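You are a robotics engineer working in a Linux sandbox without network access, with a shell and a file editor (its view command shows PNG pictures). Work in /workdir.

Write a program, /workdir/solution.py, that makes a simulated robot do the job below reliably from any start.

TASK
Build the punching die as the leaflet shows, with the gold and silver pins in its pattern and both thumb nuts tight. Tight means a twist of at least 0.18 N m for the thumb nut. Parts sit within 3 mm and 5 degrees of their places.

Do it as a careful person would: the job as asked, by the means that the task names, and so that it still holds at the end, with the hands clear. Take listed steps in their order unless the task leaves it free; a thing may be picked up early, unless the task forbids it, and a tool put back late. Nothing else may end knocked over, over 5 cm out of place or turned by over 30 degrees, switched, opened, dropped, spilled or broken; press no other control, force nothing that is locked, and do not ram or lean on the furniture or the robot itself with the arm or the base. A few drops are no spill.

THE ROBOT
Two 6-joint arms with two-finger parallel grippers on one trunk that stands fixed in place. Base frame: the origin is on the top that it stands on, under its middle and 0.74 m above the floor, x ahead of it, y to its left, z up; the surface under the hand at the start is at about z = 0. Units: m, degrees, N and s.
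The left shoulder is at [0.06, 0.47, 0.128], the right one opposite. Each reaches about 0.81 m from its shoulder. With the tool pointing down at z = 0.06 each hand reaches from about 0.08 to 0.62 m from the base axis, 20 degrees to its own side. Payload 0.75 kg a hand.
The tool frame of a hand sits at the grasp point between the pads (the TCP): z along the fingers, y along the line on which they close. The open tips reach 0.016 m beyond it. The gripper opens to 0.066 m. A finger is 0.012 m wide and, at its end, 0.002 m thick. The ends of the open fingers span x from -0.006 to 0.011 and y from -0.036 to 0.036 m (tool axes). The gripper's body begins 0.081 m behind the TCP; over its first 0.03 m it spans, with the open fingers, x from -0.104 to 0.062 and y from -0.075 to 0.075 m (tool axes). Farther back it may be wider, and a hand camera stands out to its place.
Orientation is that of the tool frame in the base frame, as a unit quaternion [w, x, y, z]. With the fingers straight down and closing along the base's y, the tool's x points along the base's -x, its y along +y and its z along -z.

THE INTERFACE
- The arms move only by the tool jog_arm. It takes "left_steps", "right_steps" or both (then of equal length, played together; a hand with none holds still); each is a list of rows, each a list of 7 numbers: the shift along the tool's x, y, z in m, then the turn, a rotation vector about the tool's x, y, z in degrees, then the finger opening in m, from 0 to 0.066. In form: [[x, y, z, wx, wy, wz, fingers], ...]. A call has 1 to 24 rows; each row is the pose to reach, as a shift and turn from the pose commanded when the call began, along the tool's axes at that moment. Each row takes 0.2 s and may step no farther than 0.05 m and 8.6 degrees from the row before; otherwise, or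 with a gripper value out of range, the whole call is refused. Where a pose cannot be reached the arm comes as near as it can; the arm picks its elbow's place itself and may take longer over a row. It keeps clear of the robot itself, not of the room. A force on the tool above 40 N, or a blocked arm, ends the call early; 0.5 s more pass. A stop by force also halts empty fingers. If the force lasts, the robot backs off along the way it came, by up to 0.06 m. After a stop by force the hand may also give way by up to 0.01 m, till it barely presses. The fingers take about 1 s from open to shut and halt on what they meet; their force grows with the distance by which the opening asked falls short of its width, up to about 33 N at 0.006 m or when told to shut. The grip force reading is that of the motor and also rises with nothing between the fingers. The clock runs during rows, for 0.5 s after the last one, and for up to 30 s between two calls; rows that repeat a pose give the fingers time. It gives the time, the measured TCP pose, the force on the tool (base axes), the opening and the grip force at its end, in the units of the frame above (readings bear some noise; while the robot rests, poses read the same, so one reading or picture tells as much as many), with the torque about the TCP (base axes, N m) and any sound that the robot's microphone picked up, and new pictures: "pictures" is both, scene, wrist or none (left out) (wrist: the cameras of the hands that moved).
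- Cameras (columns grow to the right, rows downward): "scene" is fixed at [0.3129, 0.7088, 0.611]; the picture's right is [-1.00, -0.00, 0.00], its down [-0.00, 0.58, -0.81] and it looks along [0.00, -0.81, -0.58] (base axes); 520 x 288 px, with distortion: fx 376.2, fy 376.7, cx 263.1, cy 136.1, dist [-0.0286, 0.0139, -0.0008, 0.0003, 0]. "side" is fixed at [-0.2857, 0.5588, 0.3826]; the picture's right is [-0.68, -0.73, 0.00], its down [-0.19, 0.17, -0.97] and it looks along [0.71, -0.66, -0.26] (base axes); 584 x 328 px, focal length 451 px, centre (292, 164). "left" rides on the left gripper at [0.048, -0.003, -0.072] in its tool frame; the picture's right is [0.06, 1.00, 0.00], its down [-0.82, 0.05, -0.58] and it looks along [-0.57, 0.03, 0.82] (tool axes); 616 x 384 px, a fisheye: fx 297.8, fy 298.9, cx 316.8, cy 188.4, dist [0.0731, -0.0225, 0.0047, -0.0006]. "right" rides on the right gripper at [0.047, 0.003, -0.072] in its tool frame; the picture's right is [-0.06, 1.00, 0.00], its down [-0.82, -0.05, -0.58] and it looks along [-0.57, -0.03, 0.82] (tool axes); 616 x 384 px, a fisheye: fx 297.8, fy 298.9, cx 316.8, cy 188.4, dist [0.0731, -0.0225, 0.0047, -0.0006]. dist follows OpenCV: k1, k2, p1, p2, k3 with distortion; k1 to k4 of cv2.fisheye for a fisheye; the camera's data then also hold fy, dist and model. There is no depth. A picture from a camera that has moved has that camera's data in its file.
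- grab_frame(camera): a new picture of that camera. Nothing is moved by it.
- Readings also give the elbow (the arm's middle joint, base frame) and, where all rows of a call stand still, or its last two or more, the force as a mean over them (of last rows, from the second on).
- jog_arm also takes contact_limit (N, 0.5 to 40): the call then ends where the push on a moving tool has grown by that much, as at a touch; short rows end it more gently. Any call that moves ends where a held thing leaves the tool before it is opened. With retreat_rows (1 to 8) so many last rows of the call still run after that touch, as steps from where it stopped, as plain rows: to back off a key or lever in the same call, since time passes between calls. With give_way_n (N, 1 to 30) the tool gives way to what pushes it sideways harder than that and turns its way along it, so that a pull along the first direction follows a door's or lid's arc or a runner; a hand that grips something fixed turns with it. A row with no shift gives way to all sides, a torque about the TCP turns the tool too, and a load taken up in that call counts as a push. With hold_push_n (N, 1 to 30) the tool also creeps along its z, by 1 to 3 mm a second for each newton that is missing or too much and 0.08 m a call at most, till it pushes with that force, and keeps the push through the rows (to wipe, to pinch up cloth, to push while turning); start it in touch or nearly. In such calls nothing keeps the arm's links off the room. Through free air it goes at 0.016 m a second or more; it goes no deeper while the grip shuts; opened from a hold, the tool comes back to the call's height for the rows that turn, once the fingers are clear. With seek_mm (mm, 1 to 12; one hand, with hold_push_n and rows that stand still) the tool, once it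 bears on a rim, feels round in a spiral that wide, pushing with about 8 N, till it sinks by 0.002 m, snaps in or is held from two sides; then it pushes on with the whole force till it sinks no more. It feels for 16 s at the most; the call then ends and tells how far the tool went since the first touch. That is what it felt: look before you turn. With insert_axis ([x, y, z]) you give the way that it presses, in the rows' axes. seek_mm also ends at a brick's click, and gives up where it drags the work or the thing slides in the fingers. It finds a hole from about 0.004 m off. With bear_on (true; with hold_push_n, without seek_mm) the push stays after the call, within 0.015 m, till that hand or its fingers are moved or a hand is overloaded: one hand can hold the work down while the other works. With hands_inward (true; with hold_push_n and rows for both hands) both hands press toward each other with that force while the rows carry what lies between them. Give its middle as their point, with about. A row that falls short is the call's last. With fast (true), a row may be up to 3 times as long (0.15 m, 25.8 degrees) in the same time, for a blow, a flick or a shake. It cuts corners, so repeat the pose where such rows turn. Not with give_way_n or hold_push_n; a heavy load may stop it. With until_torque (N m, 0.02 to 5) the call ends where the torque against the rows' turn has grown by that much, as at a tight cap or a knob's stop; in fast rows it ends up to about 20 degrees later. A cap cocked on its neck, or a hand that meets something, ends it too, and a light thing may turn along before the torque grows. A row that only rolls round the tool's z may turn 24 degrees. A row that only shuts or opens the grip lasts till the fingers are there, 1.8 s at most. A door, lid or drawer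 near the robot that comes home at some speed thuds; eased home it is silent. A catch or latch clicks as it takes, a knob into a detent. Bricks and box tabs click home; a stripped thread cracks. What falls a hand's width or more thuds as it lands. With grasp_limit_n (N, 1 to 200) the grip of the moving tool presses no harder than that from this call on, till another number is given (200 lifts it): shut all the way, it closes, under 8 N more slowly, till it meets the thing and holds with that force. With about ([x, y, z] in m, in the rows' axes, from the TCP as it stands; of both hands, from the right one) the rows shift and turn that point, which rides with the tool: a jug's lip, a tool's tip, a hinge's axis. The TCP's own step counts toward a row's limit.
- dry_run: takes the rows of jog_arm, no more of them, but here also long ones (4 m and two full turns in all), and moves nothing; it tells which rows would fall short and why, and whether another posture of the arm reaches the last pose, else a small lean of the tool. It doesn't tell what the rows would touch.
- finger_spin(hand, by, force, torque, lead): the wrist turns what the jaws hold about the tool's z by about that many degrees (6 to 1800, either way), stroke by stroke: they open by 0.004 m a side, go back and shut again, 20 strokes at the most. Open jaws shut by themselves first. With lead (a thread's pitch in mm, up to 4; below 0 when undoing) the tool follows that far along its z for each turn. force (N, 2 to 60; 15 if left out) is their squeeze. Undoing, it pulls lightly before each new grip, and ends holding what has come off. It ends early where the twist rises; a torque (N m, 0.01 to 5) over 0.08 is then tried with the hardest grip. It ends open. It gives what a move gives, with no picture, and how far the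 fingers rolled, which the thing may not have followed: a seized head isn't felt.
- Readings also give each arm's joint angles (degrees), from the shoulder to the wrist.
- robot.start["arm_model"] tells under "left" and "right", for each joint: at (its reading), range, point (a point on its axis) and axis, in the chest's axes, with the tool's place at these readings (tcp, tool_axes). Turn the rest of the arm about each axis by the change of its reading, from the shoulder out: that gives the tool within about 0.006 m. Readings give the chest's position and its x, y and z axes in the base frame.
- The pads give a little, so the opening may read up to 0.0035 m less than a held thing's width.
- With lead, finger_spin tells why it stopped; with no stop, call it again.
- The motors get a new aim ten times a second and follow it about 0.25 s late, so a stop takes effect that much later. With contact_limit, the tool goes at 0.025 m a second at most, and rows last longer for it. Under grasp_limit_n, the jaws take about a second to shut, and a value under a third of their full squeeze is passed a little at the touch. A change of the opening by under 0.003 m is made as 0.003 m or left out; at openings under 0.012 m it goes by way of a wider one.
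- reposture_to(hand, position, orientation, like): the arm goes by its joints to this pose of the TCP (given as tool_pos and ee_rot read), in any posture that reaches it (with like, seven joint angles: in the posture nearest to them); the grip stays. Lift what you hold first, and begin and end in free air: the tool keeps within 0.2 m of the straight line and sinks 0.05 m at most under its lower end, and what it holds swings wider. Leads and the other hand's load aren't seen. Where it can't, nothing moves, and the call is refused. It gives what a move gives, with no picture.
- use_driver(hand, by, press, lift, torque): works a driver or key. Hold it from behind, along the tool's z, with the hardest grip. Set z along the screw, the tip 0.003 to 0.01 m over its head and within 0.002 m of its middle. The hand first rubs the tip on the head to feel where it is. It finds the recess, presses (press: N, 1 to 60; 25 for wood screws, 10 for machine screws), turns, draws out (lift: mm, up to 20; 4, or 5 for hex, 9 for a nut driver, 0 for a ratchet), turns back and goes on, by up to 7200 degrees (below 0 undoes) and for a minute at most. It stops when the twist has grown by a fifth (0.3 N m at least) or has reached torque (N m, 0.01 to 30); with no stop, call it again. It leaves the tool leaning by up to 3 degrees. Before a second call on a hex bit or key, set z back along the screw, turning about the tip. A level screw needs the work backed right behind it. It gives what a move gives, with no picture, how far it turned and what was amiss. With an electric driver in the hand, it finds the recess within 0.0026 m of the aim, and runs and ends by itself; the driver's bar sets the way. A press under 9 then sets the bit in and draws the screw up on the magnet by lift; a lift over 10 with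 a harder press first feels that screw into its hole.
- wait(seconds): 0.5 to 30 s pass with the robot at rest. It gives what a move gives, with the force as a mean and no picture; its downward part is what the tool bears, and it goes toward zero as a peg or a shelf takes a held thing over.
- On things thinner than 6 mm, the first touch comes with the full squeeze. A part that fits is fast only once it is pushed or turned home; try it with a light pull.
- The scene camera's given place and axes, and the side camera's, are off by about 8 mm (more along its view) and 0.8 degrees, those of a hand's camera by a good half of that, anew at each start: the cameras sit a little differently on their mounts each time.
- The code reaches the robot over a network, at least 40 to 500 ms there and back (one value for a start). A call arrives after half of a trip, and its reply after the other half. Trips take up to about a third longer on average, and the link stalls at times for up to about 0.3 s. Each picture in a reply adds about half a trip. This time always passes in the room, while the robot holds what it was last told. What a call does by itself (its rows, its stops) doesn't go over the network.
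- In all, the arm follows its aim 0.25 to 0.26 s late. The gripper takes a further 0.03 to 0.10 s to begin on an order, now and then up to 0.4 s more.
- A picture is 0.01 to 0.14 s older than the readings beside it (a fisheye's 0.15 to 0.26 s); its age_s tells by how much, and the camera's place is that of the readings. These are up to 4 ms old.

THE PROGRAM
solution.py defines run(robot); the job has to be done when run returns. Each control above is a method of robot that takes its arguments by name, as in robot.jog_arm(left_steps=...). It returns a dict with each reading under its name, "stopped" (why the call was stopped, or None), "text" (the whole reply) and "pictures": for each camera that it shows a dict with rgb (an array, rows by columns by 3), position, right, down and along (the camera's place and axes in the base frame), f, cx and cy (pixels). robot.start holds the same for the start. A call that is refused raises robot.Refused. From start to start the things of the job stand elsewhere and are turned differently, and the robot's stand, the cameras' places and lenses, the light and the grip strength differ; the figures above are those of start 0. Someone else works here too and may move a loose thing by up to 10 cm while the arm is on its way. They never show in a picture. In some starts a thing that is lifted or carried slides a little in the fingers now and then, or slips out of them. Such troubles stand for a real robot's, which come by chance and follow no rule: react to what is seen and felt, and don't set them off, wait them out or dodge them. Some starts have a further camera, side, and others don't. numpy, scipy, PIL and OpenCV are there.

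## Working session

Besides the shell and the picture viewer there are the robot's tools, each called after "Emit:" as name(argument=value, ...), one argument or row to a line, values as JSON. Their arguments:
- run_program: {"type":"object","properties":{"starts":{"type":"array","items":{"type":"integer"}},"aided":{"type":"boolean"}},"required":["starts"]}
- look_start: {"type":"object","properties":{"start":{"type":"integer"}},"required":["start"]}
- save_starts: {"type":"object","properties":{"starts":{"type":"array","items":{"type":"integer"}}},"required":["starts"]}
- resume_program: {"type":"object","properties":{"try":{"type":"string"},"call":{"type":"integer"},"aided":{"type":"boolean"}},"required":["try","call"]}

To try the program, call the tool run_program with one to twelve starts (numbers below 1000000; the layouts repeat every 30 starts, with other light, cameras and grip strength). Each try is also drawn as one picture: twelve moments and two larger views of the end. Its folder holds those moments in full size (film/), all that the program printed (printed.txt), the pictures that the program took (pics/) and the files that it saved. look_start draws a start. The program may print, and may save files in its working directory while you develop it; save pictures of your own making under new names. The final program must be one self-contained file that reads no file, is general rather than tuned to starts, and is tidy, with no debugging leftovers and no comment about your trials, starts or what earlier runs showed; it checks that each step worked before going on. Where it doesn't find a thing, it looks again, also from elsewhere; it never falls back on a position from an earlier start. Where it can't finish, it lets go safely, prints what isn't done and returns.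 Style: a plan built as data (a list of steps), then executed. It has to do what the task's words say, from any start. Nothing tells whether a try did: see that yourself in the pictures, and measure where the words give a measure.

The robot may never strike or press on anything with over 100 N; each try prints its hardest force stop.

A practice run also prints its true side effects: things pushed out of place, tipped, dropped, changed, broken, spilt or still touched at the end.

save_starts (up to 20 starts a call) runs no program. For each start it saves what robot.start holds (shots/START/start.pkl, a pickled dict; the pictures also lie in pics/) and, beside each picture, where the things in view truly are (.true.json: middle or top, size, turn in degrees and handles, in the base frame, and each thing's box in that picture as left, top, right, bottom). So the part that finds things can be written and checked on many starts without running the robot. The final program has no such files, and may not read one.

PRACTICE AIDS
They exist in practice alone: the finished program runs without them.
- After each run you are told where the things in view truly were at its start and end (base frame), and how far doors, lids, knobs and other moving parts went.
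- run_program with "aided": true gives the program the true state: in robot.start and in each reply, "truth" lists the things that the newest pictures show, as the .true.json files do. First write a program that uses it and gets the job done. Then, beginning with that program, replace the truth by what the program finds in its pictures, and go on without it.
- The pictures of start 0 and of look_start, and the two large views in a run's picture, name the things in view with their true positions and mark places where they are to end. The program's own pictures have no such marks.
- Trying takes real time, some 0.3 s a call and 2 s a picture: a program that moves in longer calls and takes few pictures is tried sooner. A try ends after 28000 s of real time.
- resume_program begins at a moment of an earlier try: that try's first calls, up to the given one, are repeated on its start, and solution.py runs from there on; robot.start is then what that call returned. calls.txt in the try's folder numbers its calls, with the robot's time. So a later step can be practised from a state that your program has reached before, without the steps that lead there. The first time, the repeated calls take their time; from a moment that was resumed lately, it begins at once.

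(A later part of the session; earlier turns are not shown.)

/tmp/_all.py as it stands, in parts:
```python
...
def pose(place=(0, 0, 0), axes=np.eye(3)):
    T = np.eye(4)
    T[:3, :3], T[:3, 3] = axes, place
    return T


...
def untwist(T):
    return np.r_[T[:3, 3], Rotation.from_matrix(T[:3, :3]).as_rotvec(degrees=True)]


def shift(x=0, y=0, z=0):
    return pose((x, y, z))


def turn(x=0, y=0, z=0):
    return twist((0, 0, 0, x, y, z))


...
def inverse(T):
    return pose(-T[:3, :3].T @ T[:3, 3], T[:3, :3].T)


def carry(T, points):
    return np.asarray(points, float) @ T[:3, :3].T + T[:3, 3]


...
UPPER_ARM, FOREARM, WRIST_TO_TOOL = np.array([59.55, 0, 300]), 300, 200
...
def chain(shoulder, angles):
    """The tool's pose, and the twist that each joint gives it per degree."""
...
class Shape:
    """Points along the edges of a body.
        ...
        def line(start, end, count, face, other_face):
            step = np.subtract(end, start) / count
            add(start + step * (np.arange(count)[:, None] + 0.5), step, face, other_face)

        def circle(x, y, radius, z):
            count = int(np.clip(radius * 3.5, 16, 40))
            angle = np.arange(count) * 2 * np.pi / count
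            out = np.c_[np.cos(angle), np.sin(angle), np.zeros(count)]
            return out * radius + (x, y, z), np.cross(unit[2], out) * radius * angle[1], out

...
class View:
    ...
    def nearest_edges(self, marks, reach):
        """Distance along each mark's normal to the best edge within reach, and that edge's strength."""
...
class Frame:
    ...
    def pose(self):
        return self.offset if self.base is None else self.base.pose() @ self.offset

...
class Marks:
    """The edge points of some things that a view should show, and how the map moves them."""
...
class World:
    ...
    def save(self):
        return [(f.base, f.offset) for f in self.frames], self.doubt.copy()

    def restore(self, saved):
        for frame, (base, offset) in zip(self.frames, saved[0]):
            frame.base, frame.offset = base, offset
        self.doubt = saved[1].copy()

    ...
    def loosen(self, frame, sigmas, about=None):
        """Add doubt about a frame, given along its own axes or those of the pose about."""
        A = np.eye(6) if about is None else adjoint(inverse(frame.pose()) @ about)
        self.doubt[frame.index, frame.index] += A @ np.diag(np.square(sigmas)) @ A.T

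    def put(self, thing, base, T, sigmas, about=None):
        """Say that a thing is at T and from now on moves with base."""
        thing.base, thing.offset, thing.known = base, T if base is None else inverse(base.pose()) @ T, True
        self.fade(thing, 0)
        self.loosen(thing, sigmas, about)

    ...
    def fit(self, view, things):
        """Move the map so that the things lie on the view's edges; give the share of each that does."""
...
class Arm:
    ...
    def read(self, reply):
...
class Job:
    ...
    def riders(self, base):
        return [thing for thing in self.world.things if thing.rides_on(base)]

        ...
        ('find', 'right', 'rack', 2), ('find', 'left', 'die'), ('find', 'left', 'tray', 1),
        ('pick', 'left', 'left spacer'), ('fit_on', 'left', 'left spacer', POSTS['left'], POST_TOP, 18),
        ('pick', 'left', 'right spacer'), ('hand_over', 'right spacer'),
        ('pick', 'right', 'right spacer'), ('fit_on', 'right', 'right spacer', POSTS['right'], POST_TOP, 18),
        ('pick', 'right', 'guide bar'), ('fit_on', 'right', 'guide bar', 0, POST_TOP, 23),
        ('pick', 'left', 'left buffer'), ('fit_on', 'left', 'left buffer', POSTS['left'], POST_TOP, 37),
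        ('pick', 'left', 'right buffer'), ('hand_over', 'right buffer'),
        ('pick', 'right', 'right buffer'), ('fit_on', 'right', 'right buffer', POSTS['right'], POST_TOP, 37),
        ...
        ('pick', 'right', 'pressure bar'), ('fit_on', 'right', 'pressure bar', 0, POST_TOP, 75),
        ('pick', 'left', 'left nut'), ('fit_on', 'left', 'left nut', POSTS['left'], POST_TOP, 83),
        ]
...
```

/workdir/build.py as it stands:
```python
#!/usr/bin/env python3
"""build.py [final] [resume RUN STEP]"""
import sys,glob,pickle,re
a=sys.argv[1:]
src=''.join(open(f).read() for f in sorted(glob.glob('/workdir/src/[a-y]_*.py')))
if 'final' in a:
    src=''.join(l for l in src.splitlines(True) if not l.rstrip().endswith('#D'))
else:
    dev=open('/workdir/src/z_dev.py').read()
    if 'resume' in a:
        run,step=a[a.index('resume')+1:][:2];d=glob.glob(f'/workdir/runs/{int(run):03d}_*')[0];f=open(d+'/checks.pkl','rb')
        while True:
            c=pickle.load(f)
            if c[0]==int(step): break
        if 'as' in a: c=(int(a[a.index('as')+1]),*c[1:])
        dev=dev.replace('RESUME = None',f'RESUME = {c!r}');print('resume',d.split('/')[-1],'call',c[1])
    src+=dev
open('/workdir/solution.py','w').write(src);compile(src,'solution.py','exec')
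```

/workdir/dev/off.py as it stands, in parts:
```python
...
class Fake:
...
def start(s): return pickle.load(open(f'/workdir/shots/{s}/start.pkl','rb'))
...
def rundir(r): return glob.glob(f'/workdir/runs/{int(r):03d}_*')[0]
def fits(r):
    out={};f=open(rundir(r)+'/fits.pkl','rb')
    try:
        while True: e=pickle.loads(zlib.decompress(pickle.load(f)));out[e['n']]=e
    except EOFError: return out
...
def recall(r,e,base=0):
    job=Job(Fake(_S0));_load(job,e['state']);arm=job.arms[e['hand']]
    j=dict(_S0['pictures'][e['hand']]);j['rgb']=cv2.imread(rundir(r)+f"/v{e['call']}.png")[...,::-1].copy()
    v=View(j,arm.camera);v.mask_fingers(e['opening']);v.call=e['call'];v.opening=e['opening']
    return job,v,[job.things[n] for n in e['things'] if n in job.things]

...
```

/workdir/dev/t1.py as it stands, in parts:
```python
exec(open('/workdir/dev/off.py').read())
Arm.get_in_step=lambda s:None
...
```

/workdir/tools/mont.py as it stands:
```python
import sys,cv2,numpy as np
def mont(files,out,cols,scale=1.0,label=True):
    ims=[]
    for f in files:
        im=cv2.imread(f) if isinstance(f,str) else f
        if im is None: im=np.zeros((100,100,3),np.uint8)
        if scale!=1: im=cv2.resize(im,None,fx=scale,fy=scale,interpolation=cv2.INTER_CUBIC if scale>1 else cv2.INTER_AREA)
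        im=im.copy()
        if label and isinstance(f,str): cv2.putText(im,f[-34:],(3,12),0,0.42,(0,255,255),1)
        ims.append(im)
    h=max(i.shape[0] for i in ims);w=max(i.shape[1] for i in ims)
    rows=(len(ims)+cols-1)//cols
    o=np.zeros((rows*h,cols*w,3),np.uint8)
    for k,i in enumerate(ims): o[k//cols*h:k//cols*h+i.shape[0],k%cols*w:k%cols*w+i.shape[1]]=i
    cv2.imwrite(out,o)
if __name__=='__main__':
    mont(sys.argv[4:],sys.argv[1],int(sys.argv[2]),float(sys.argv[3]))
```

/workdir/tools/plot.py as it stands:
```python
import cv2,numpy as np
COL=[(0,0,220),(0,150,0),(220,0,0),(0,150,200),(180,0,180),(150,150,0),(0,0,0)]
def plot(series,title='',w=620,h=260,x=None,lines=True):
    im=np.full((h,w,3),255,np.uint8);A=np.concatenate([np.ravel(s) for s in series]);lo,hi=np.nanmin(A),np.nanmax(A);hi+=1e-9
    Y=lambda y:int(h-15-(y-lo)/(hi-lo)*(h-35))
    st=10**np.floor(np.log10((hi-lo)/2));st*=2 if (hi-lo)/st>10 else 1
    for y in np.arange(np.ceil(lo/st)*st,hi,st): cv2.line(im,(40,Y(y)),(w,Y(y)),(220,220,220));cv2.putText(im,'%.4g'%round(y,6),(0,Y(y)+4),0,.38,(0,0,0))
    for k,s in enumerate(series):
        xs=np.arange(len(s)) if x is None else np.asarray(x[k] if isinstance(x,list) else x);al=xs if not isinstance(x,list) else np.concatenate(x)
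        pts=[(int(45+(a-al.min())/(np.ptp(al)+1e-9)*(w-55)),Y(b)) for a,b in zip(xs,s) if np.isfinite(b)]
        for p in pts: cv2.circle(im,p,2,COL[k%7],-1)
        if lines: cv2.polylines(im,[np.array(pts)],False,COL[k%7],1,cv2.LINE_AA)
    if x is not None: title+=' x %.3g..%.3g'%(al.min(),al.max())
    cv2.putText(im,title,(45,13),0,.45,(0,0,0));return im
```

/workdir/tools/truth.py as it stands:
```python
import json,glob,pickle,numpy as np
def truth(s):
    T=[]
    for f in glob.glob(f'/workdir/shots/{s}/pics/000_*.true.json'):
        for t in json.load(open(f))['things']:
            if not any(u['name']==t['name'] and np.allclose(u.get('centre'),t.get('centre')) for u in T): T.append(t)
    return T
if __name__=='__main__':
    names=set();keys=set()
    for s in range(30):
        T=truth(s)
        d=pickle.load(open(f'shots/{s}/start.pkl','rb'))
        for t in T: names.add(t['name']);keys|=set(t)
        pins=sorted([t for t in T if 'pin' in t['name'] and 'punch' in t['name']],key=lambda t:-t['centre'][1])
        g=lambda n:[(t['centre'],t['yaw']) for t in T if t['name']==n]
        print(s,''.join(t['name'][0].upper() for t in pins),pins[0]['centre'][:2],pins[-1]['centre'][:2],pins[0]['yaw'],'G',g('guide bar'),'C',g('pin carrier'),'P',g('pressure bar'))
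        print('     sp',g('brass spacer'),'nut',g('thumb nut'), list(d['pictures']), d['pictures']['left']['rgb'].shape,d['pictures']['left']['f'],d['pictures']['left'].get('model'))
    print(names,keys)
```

View /workdir/v/m1.png

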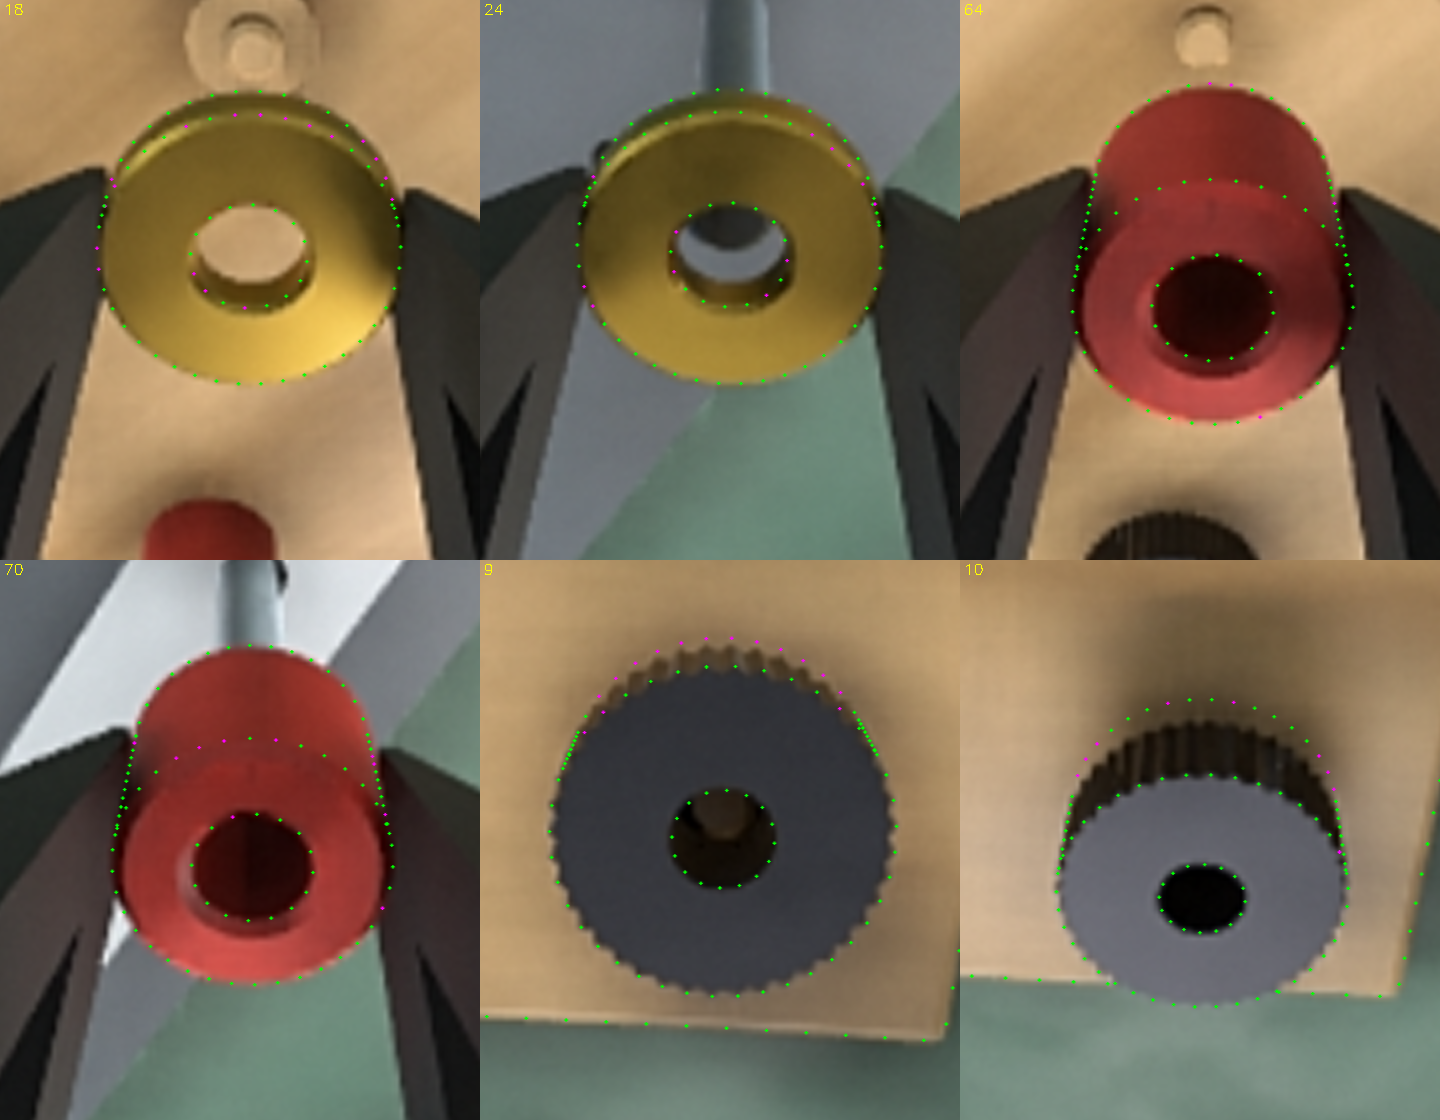

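```bash
cd /workdir && cat > dev/shp.py <<'E'
exec(open('/workdir/dev/off.py').read())
def cost(cases,shape):
    tot=0;offs=[]
    for job,v,t,saved,grp in cases:
        job.world.restore(saved)
        for u in grp:
            if u.kind is t.kind: u.shape=shape
        job.world.fit(v,grp)
        m=Marks(job.world,v,[t]);d,s=v.nearest_edges(m,2);w=np.minimum(s/10,1)*m.weight
        tot+=(w*np.minimum(d**2,1.0)).sum()/w.sum();offs.append(untwist(t.offset))
    return tot/len(cases),offs
def opt(cases,make,p,steps):
    p=np.array(p,float);best=cost(cases,make(*p))[0];print('start',best)
    for sc in (1,.5,.25):
        for i,st in enumerate(steps):
            for sg in (1,-1):
                while st:
                    q=p.copy();q[i]+=sg*st*sc
                    if q[i]<0.05: break
                    c=cost(cases,make(*q))[0]
                    if c<best-1e-4: best,p=c,q
                    else: break
        print(round(best,3),p)
    return p
def held(r,name):
    F=fits(r);ns=[n for n in F if F[n]['things']==[name]];out=[]
    off=recall(r,F[ns[0]])[2][0].offset.copy()
    for n in ns[:5]:
        job,v,th=recall(r,F[n]);t=th[0]
        if not isinstance(t.base,Frame) or t.base not in [a.hand for a in job.arms.values()]: continue
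        t.offset=off;job.world.put(t,t.base,t.pose(),(0.7,0.7,0.3,.5,.5,1),t.base.pose()@shift(3,0,12));out.append((job,v,t,job.world.save(),[t]))
    return out
if __name__=='__main__':
    c=held(14,'left spacer')+held(14,'right spacer')[:2]
    opt(c,lambda r,c,b,bc,b2:Shape(cylinders=[(0,0,r,0,5,c,c)],rims=[(0,0,b,5-bc),(0,0,b2,0.4)][:1]),(12,.5,4.6,.2,4.3),(.2,.2,.2,.2,0))
    c=held(14,'left buffer')+held(14,'right buffer')[:2]
    opt(c,lambda r,c,b,bc:Shape(cylinders=[(0,0,r,0,20,c,c)],rims=[(0,0,b,20-bc)]),(10.4,.8,4.4,.8),(.2,.2,.2,.2))
    F=fits(15);c=[]
    for n in (9,10,11):
        job,v,th=recall(15,F[n]);job.world.loosen(job.tray,(2,2,0,0,0,1));c.append((job,v,job.things['left nut'],job.world.save(),job.riders(job.tray)))
    opt(c,lambda r,lo,b,h:Shape(cylinders=[(0,0,r,lo,h,0,0)],rims=[(0,0,b,h)]),(13.9,4,4.1,14),(.2,.6,.2,0))
E
python3 dev/shp.py
```

```text
start 0.3969287011330328
0.189 [12.4  0.5  4.6  0.8  4.3]
0.185 [12.4  0.6  4.6  0.8  4.3]
0.158 [12.55  0.6   4.6   0.8   4.3 ]
start 0.25855472998526463
0.18 [10.6  1.   4.6  1. ]
0.178 [10.6  0.9  4.5  1. ]
0.171 [10.55  0.95  4.55  1.05]
start 0.14016586351267468
0.122 [13.7  4.   4.3 14. ]
0.081 [13.8  4.3  4.2 14. ]
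0.081 [13.8  4.3  4.2 14. ]
```

```bash
cd /workdir && python3 - <<'E'
import sys;sys.path.insert(0,'tools')
from truth import truth
import collections
D=collections.defaultdict(collections.Counter)
for s in range(30):
    for t in truth(s): D[t['name']][str(t.get('size'))]+=1
for k,v in D.items(): print(k,dict(v.most_common(4)))
print(truth(10)[:3])
E
cat runs/014_start10/printed.txt | head; ls runs
```

```text
guide bar {'[0.274, 0.03, 0.014]': 30}
pin carrier {'[0.274, 0.026, 0.008]': 30}
pressure bar {'[0.274, 0.024, 0.008]': 30}
long punch pin {'[0.013, 0.013, 0.051]': 120}
short punch pin {'[0.013, 0.013, 0.047]': 120}
brass spacer {'[0.025, 0.024, 0.005]': 60}
urethane buffer {'[0.021, 0.02, 0.02]': 60}
thumb nut {'[0.028, 0.028, 0.014]': 30}
[{'name': 'guide bar', 'centre': [0.268, -0.259, 0.019], 'size': [0.274, 0.03, 0.014], 'yaw': -6.0, 'tilt': 0, 'foot_top_z': [0.012, 0.026], 'box': [295, 205, 385, 249]}, {'name': 'pin carrier', 'centre': [0.257, -0.366, 0.016], 'size': [0.274, 0.026, 0.008], 'yaw': -6.0, 'tilt': 0, 'foot_top_z': [0.012, 0.02], 'box': [328, 223, 418, 266]}, {'name': 'pressure bar', 'centre': [0.263, -0.314, 0.016], 'size': [0.274, 0.024, 0.008], 'yaw': -6.0, 'tilt': 0, 'foot_top_z': [0.012, 0.02], 'box': [312, 216, 401, 259]}]
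failed at 26 ('fit_on', 'left', 'pin 2', np.float64(88.89999999999999), 65, 24) Trouble('not in')
003_start7
004_start0
005_start0
006_start10
007_start10
008_start10
009_start0
009_start10
010_start10
011_start10
012_start10
013_start10
014_start10
015_start10
```

```bash
cd /workdir && cat tools/plot.py; cat > /tmp/a.py <<'E'
exec(open('/workdir/dev/off.py').read())
M=[m for r in (12,13,14) for m in pickle.load(open(rundir(r)+'/moves.pkl','rb')) if 'goal' in m and m['free']]
M=[m for m in M if np.abs(m['goal']-m['before']).max()<1.5 and len(m['rows'])<=3]
print(len(M))
ims=[]
for j in range(6):
    im=np.full((400,480,3),255,np.uint8)
    f=lambda x,y:(int(240+x*230),int(200-y*190))
    cv2.line(im,f(-1,0),f(1,0),(200,200,200));cv2.line(im,f(0,-1),f(0,1),(200,200,200));cv2.line(im,f(-1,-1),f(1,1),(200,200,200))
    for k in(-.5,.5): cv2.line(im,f(k,-1),f(k,1),(230,230,230));cv2.line(im,f(-1,k),f(1,k),(230,230,230))
    for m in M: cv2.circle(im,f((m['goal']-m['before'])[j],(m['after']-m['before'])[j]),3,(255,0,0) if m['hand']=='left' else (0,0,255),-1)
    cv2.putText(im,f'j{j}',(5,15),0,.6,0);ims.append(im)
mont(ims,'/workdir/v/m1.png',3)
print(M[-1]['leads'])
E
python3 /tmp/a.py
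```

```text
import cv2,numpy as np
COL=[(0,0,220),(0,150,0),(220,0,0),(0,150,200),(180,0,180),(150,150,0),(0,0,0)]
def plot(series,title='',w=620,h=260,x=None,lines=True):
    im=np.full((h,w,3),255,np.uint8);A=np.concatenate([np.ravel(s) for s in series]);lo,hi=np.nanmin(A),np.nanmax(A);hi+=1e-9
    Y=lambda y:int(h-15-(y-lo)/(hi-lo)*(h-35))
    st=10**np.floor(np.log10((hi-lo)/2));st*=2 if (hi-lo)/st>10 else 1
    for y in np.arange(np.ceil(lo/st)*st,hi,st): cv2.line(im,(40,Y(y)),(w,Y(y)),(220,220,220));cv2.putText(im,'%.4g'%round(y,6),(0,Y(y)+4),0,.38,(0,0,0))
    for k,s in enumerate(series):
        xs=np.arange(len(s)) if x is None else np.asarray(x[k] if isinstance(x,list) else x);al=xs if not isinstance(x,list) else np.concatenate(x)
        pts=[(int(45+(a-al.min())/(np.ptp(al)+1e-9)*(w-55)),Y(b)) for a,b in zip(xs,s) if np.isfinite(b)]
        for p in pts: cv2.circle(im,p,2,COL[k%7],-1)
        if lines: cv2.polylines(im,[np.array(pts)],False,COL[k%7],1,cv2.LINE_AA)
    if x is not None: title+=' x %.3g..%.3g'%(al.min(),al.max())
    cv2.putText(im,title,(45,13),0,.45,(0,0,0));return imTraceback (most recent call last):
  File "/tmp/a.py", line 2, in <module>
    M=[m for r in (12,13,14) for m in pickle.load(open(rundir(r)+'/moves.pkl','rb')) if 'goal' in m and m['free']]
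                                                  ~~~~^^^^^^^^^^^^^^^^^^^^^^^^^^^^^
FileNotFoundError: [Errno 2] No such file or directory: '/workdir/runs/012_start10/moves.pkl'
```

View /workdir/v/m1.png

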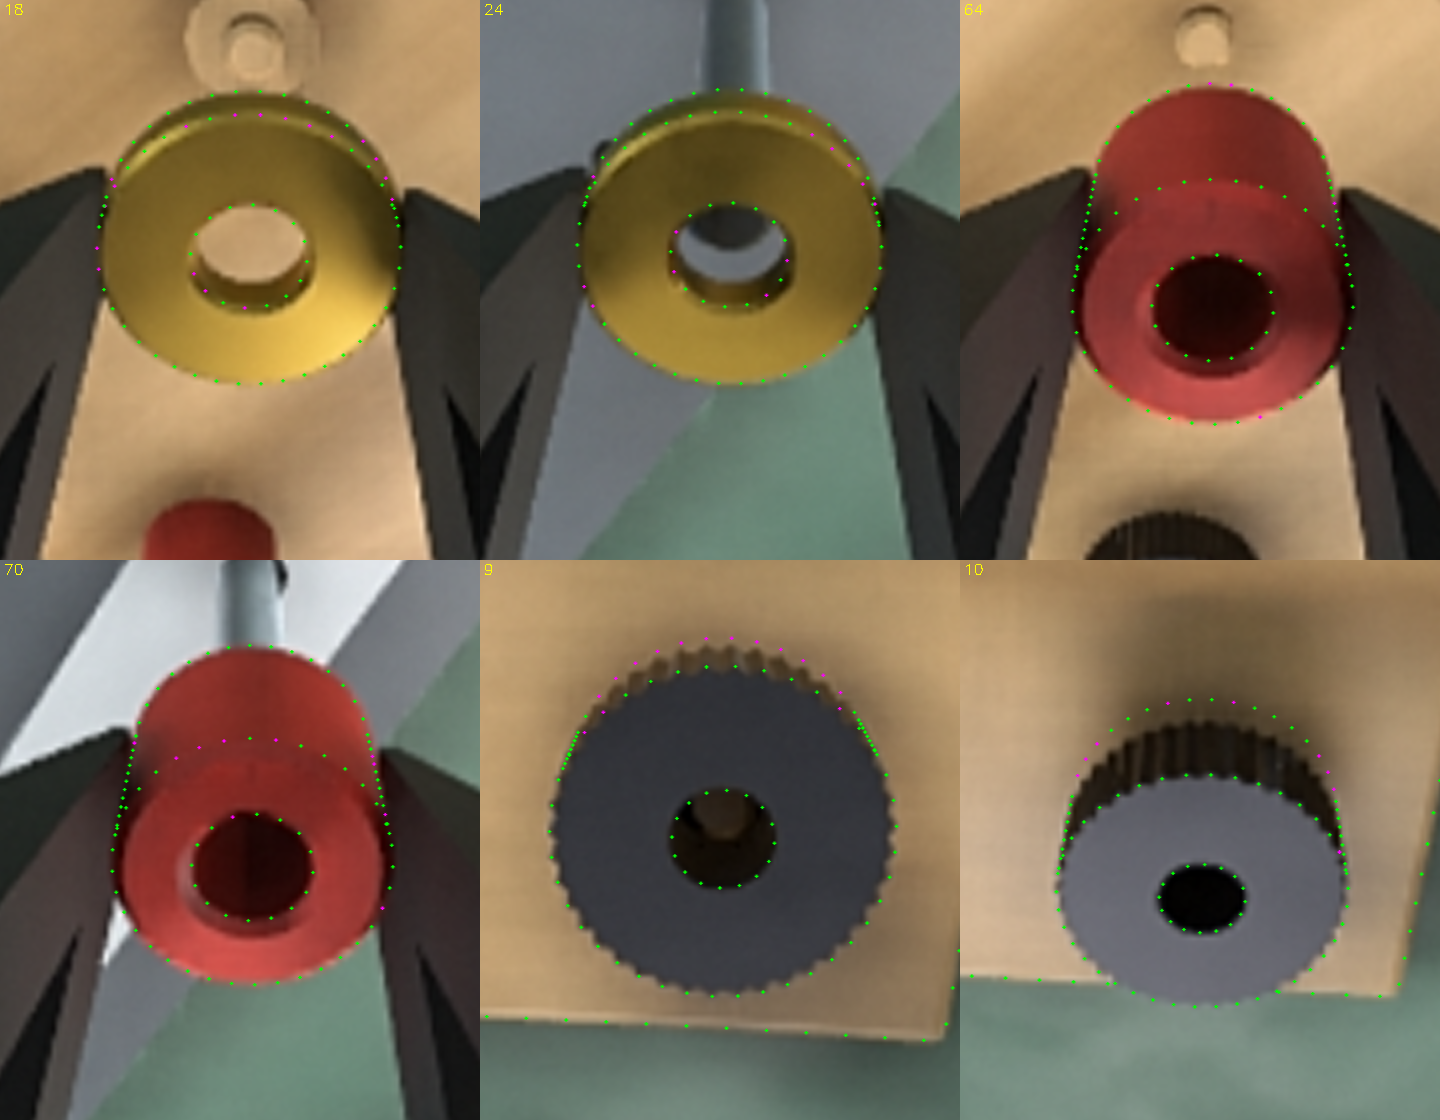

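```bash
cd /workdir && sed -i 's/(12,13,14)/(13,14)/' /tmp/a.py && python3 /tmp/a.py
```

```text
103
[[-0.04 -2.51 -0.8  -0.13 -0.16 -0.  ]
 [ 0.22 -0.35  0.11 -0.05  0.1   0.3 ]]
```

View /workdir/v/m1.png

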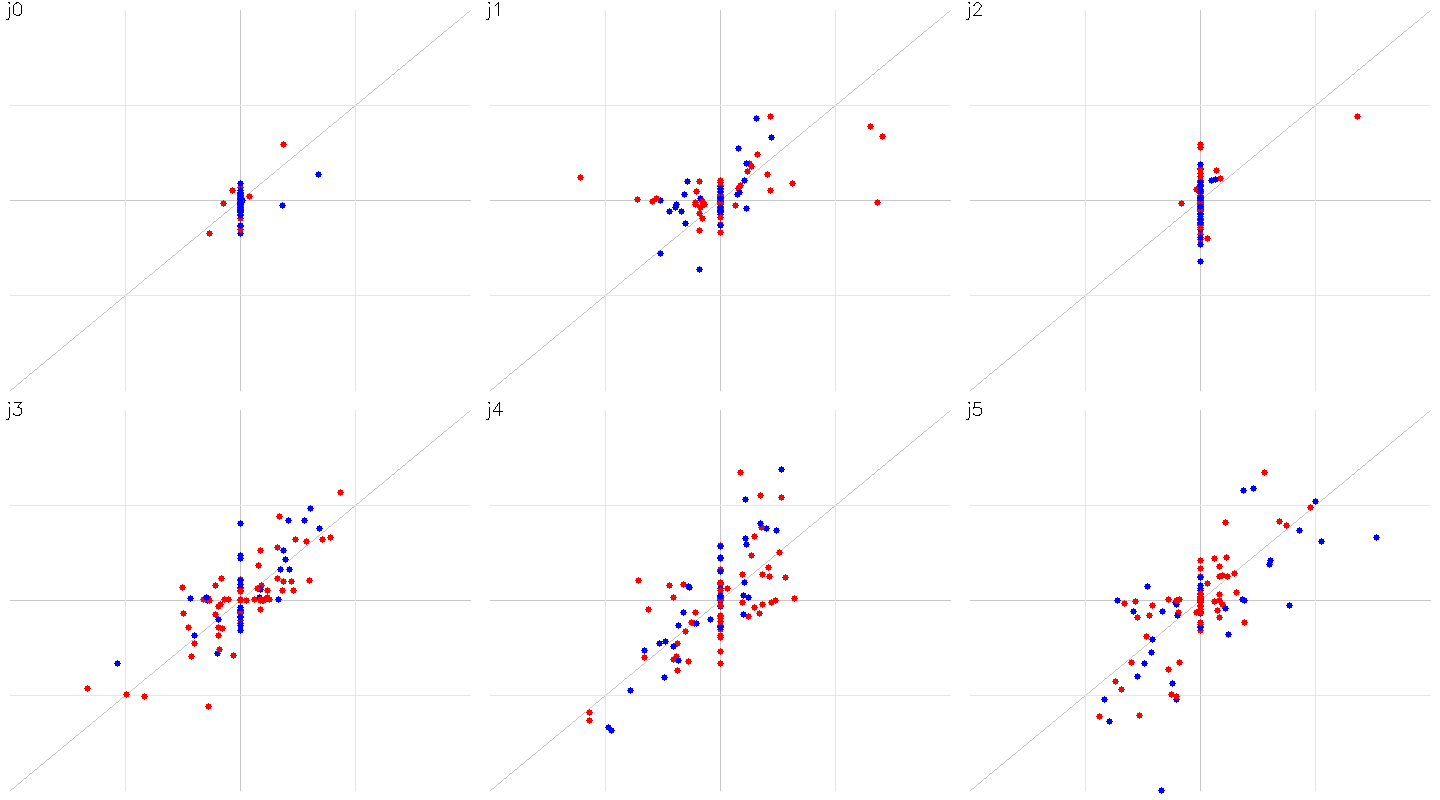

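```bash
cd /workdir && cat > /tmp/a.py <<'E'
exec(open('/workdir/dev/off.py').read())
s=start(0);print({k:v for k,v in s.items() if k not in('pictures','text','arm_model','truth')})
print({k:v for k,v in s['pictures']['left'].items() if k!='rgb'})
D=[]
for n in range(30):
    s=start(n);job=Job(Fake(s))
    for h,a in job.arms.items():
        k=[k for k in s if k.startswith(h+'_joint')][0];q=np.array(s[k]);D.append(a.joints.angles-q[[0,1,3,4,5,6]])
np.set_printoptions(precision=3)
D=np.array(D);print(D[:4],D[0::2].mean(0),D[0::2].std(0),D[1::2].mean(0),D[1::2].std(0))
E
python3 /tmp/a.py
```

```text
{'stopped': None, 'time_s': 0.0, 'left_tool_pos': [0.3134, 0.166, 0.2817], 'left_ee_rot': [-0.004, -0.001, 1.0, 0.004], 'left_ft_force': [0.1, -0.8, 0.0], 'left_moment': [-0.01, 0.02, 0.0], 'left_grip_width': 0.066, 'left_gripper_force': 0.0, 'left_joint angles': [50.2, 9.0, 0.0, 68.2, 0.1, 103.5, 50.2], 'left_elbow': [0.1281, 0.3891, 0.415], 'right_tool_pos': [0.3323, -0.1233, 0.2159], 'right_ee_rot': [-0.003, -0.001, 1.0, -0.004], 'right_ft_force': [-0.6, 0.0, 0.4], 'right_moment': [0.01, 0.01, -0.01], 'right_grip_width': 0.066, 'right_gripper_force': 0.0, 'right_joint angles': [51.9, 16.8, 0.0, 69.8, 0.0, 94.1, 51.7], 'right_elbow': [0.149, -0.3571, 0.398], 'chest position': [0.0, -0.0001, 0.1278], 'chest axes': [[1.0, 0.0, 0.0], [0.0, 1.0, 0.0], [0.0, 0.0, 1.0]]}
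{'position': array([0.27, 0.16, 0.35]), 'right': array([-0.06,  1.  ,  0.01]), 'down': array([0.82, 0.04, 0.57]), 'along': array([ 0.57,  0.04, -0.82]), 'f': 297.8, 'cx': 316.8, 'cy': 188.4, 'fy': 298.9, 'dist': array([ 0.07, -0.02,  0.  , -0.  ]), 'model': 'fisheye', 'age_s': 0.213}
[[-100.357   -0.049    0.021   -0.161   -0.027 -100.486]
 [  -0.04    -0.073    0.087   -0.013   -0.14     0.044]
 [ -80.423   -0.06     0.023    0.128   -0.004  -80.415]
 [   0.014    0.047   -0.064    0.004    0.02     0.009]] [-93.115  -0.033   0.004   0.007  -0.025 -93.008] [9.855 0.05  0.072 0.098 0.056 9.873] [-0.002 -0.001 -0.033 -0.005  0.004  0.041] [0.038 0.065 0.093 0.056 0.074 0.06 ]
```

```bash
cd /workdir && cat > /tmp/a.py <<'E'
exec(open('/workdir/dev/off.py').read())
np.set_printoptions(precision=3)
R=[];S=[]
for n in range(30):
    s=start(n)
    for h,side in (('left',1),('right',-1)):
        sh=np.array([60,470*side,128.]);q=np.array(s[h+'_joint angles'])[[0,1,3,4,5,6]]*(-side,1,1,-side,1,-side)
        w,x,y,z=s[h+'_ee_rot'];T=pose(np.array(s[h+'_tool_pos'])*1000,Rotation.from_quat((x,y,z,w)).as_matrix())
        def res(a):
            C=chain(sh,a)[0];e=sh+carry(turn(z=a[0])@turn(y=a[1]),UPPER_ARM)
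            return np.r_[(C-T)[:3,3]/.07,untwist(inverse(T)@C)[3:]/.05,(e-np.array(s[h+'_elbow'])*1000)/.07,(a-q)/.04]
        from scipy.optimize import least_squares
        r=least_squares(res,q);R.append(r.fun*np.r_[[.07]*3,[.05]*3,[.07]*3,[.04]*6]);S.append(np.sqrt(np.diag(np.linalg.inv(r.jac.T@r.jac))))
R=np.array(R)
for k in (0,1): print(R[k::2].mean(0),'\n',R[k::2].std(0))
print(np.mean(S,0)); print([start(n)['chest position'] for n in range(5)])
E
python3 /tmp/a.py
```

```text
[ 0.009 -0.015 -0.014 -0.001  0.035  0.029  0.01   0.035  0.042  0.015 -0.013 -0.021  0.023  0.003 -0.018] 
 [0.054 0.062 0.034 0.054 0.047 0.032 0.188 0.225 0.276 0.042 0.047 0.038 0.046 0.044 0.021]
[ 0.011 -0.009 -0.017 -0.007  0.01  -0.022 -0.077 -0.04  -0.094 -0.009 -0.002 -0.026  0.007 -0.     0.014] 
 [0.064 0.057 0.053 0.042 0.067 0.037 0.217 0.182 0.279 0.034 0.043 0.06  0.038 0.053 0.024]
[0.014 0.01  0.018 0.027 0.022 0.032]
[[0.0, -0.0001, 0.1278], [0.0001, 0.0, 0.128], [0.0001, -0.0, 0.1281], [-0.0001, -0.0001, 0.128], [-0.0, -0.0001, 0.1278]]
```

```bash
cd /workdir && python3 - <<'E'
import sys;sys.path.insert(0,'tools')
from mont import mont
from truth import truth
import numpy as np
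L=[]
for s in range(30):
    P=[t['centre'] for t in truth(s) if 'punch' in t['name']];L.append((max(p[0] for p in P),s))
L.sort();print(L[-6:],L[:3])
mont([f'shots/{s}/pics/000_scene.png' for _,s in L[-6:]+L[:3]],'v/m1.png',3,1)
E
```

```text
[(0.459, 15), (0.462, 10), (0.466, 25), (0.484, 5), (0.489, 13), (0.494, 26)] [(0.382, 23), (0.387, 9), (0.413, 11)]
```

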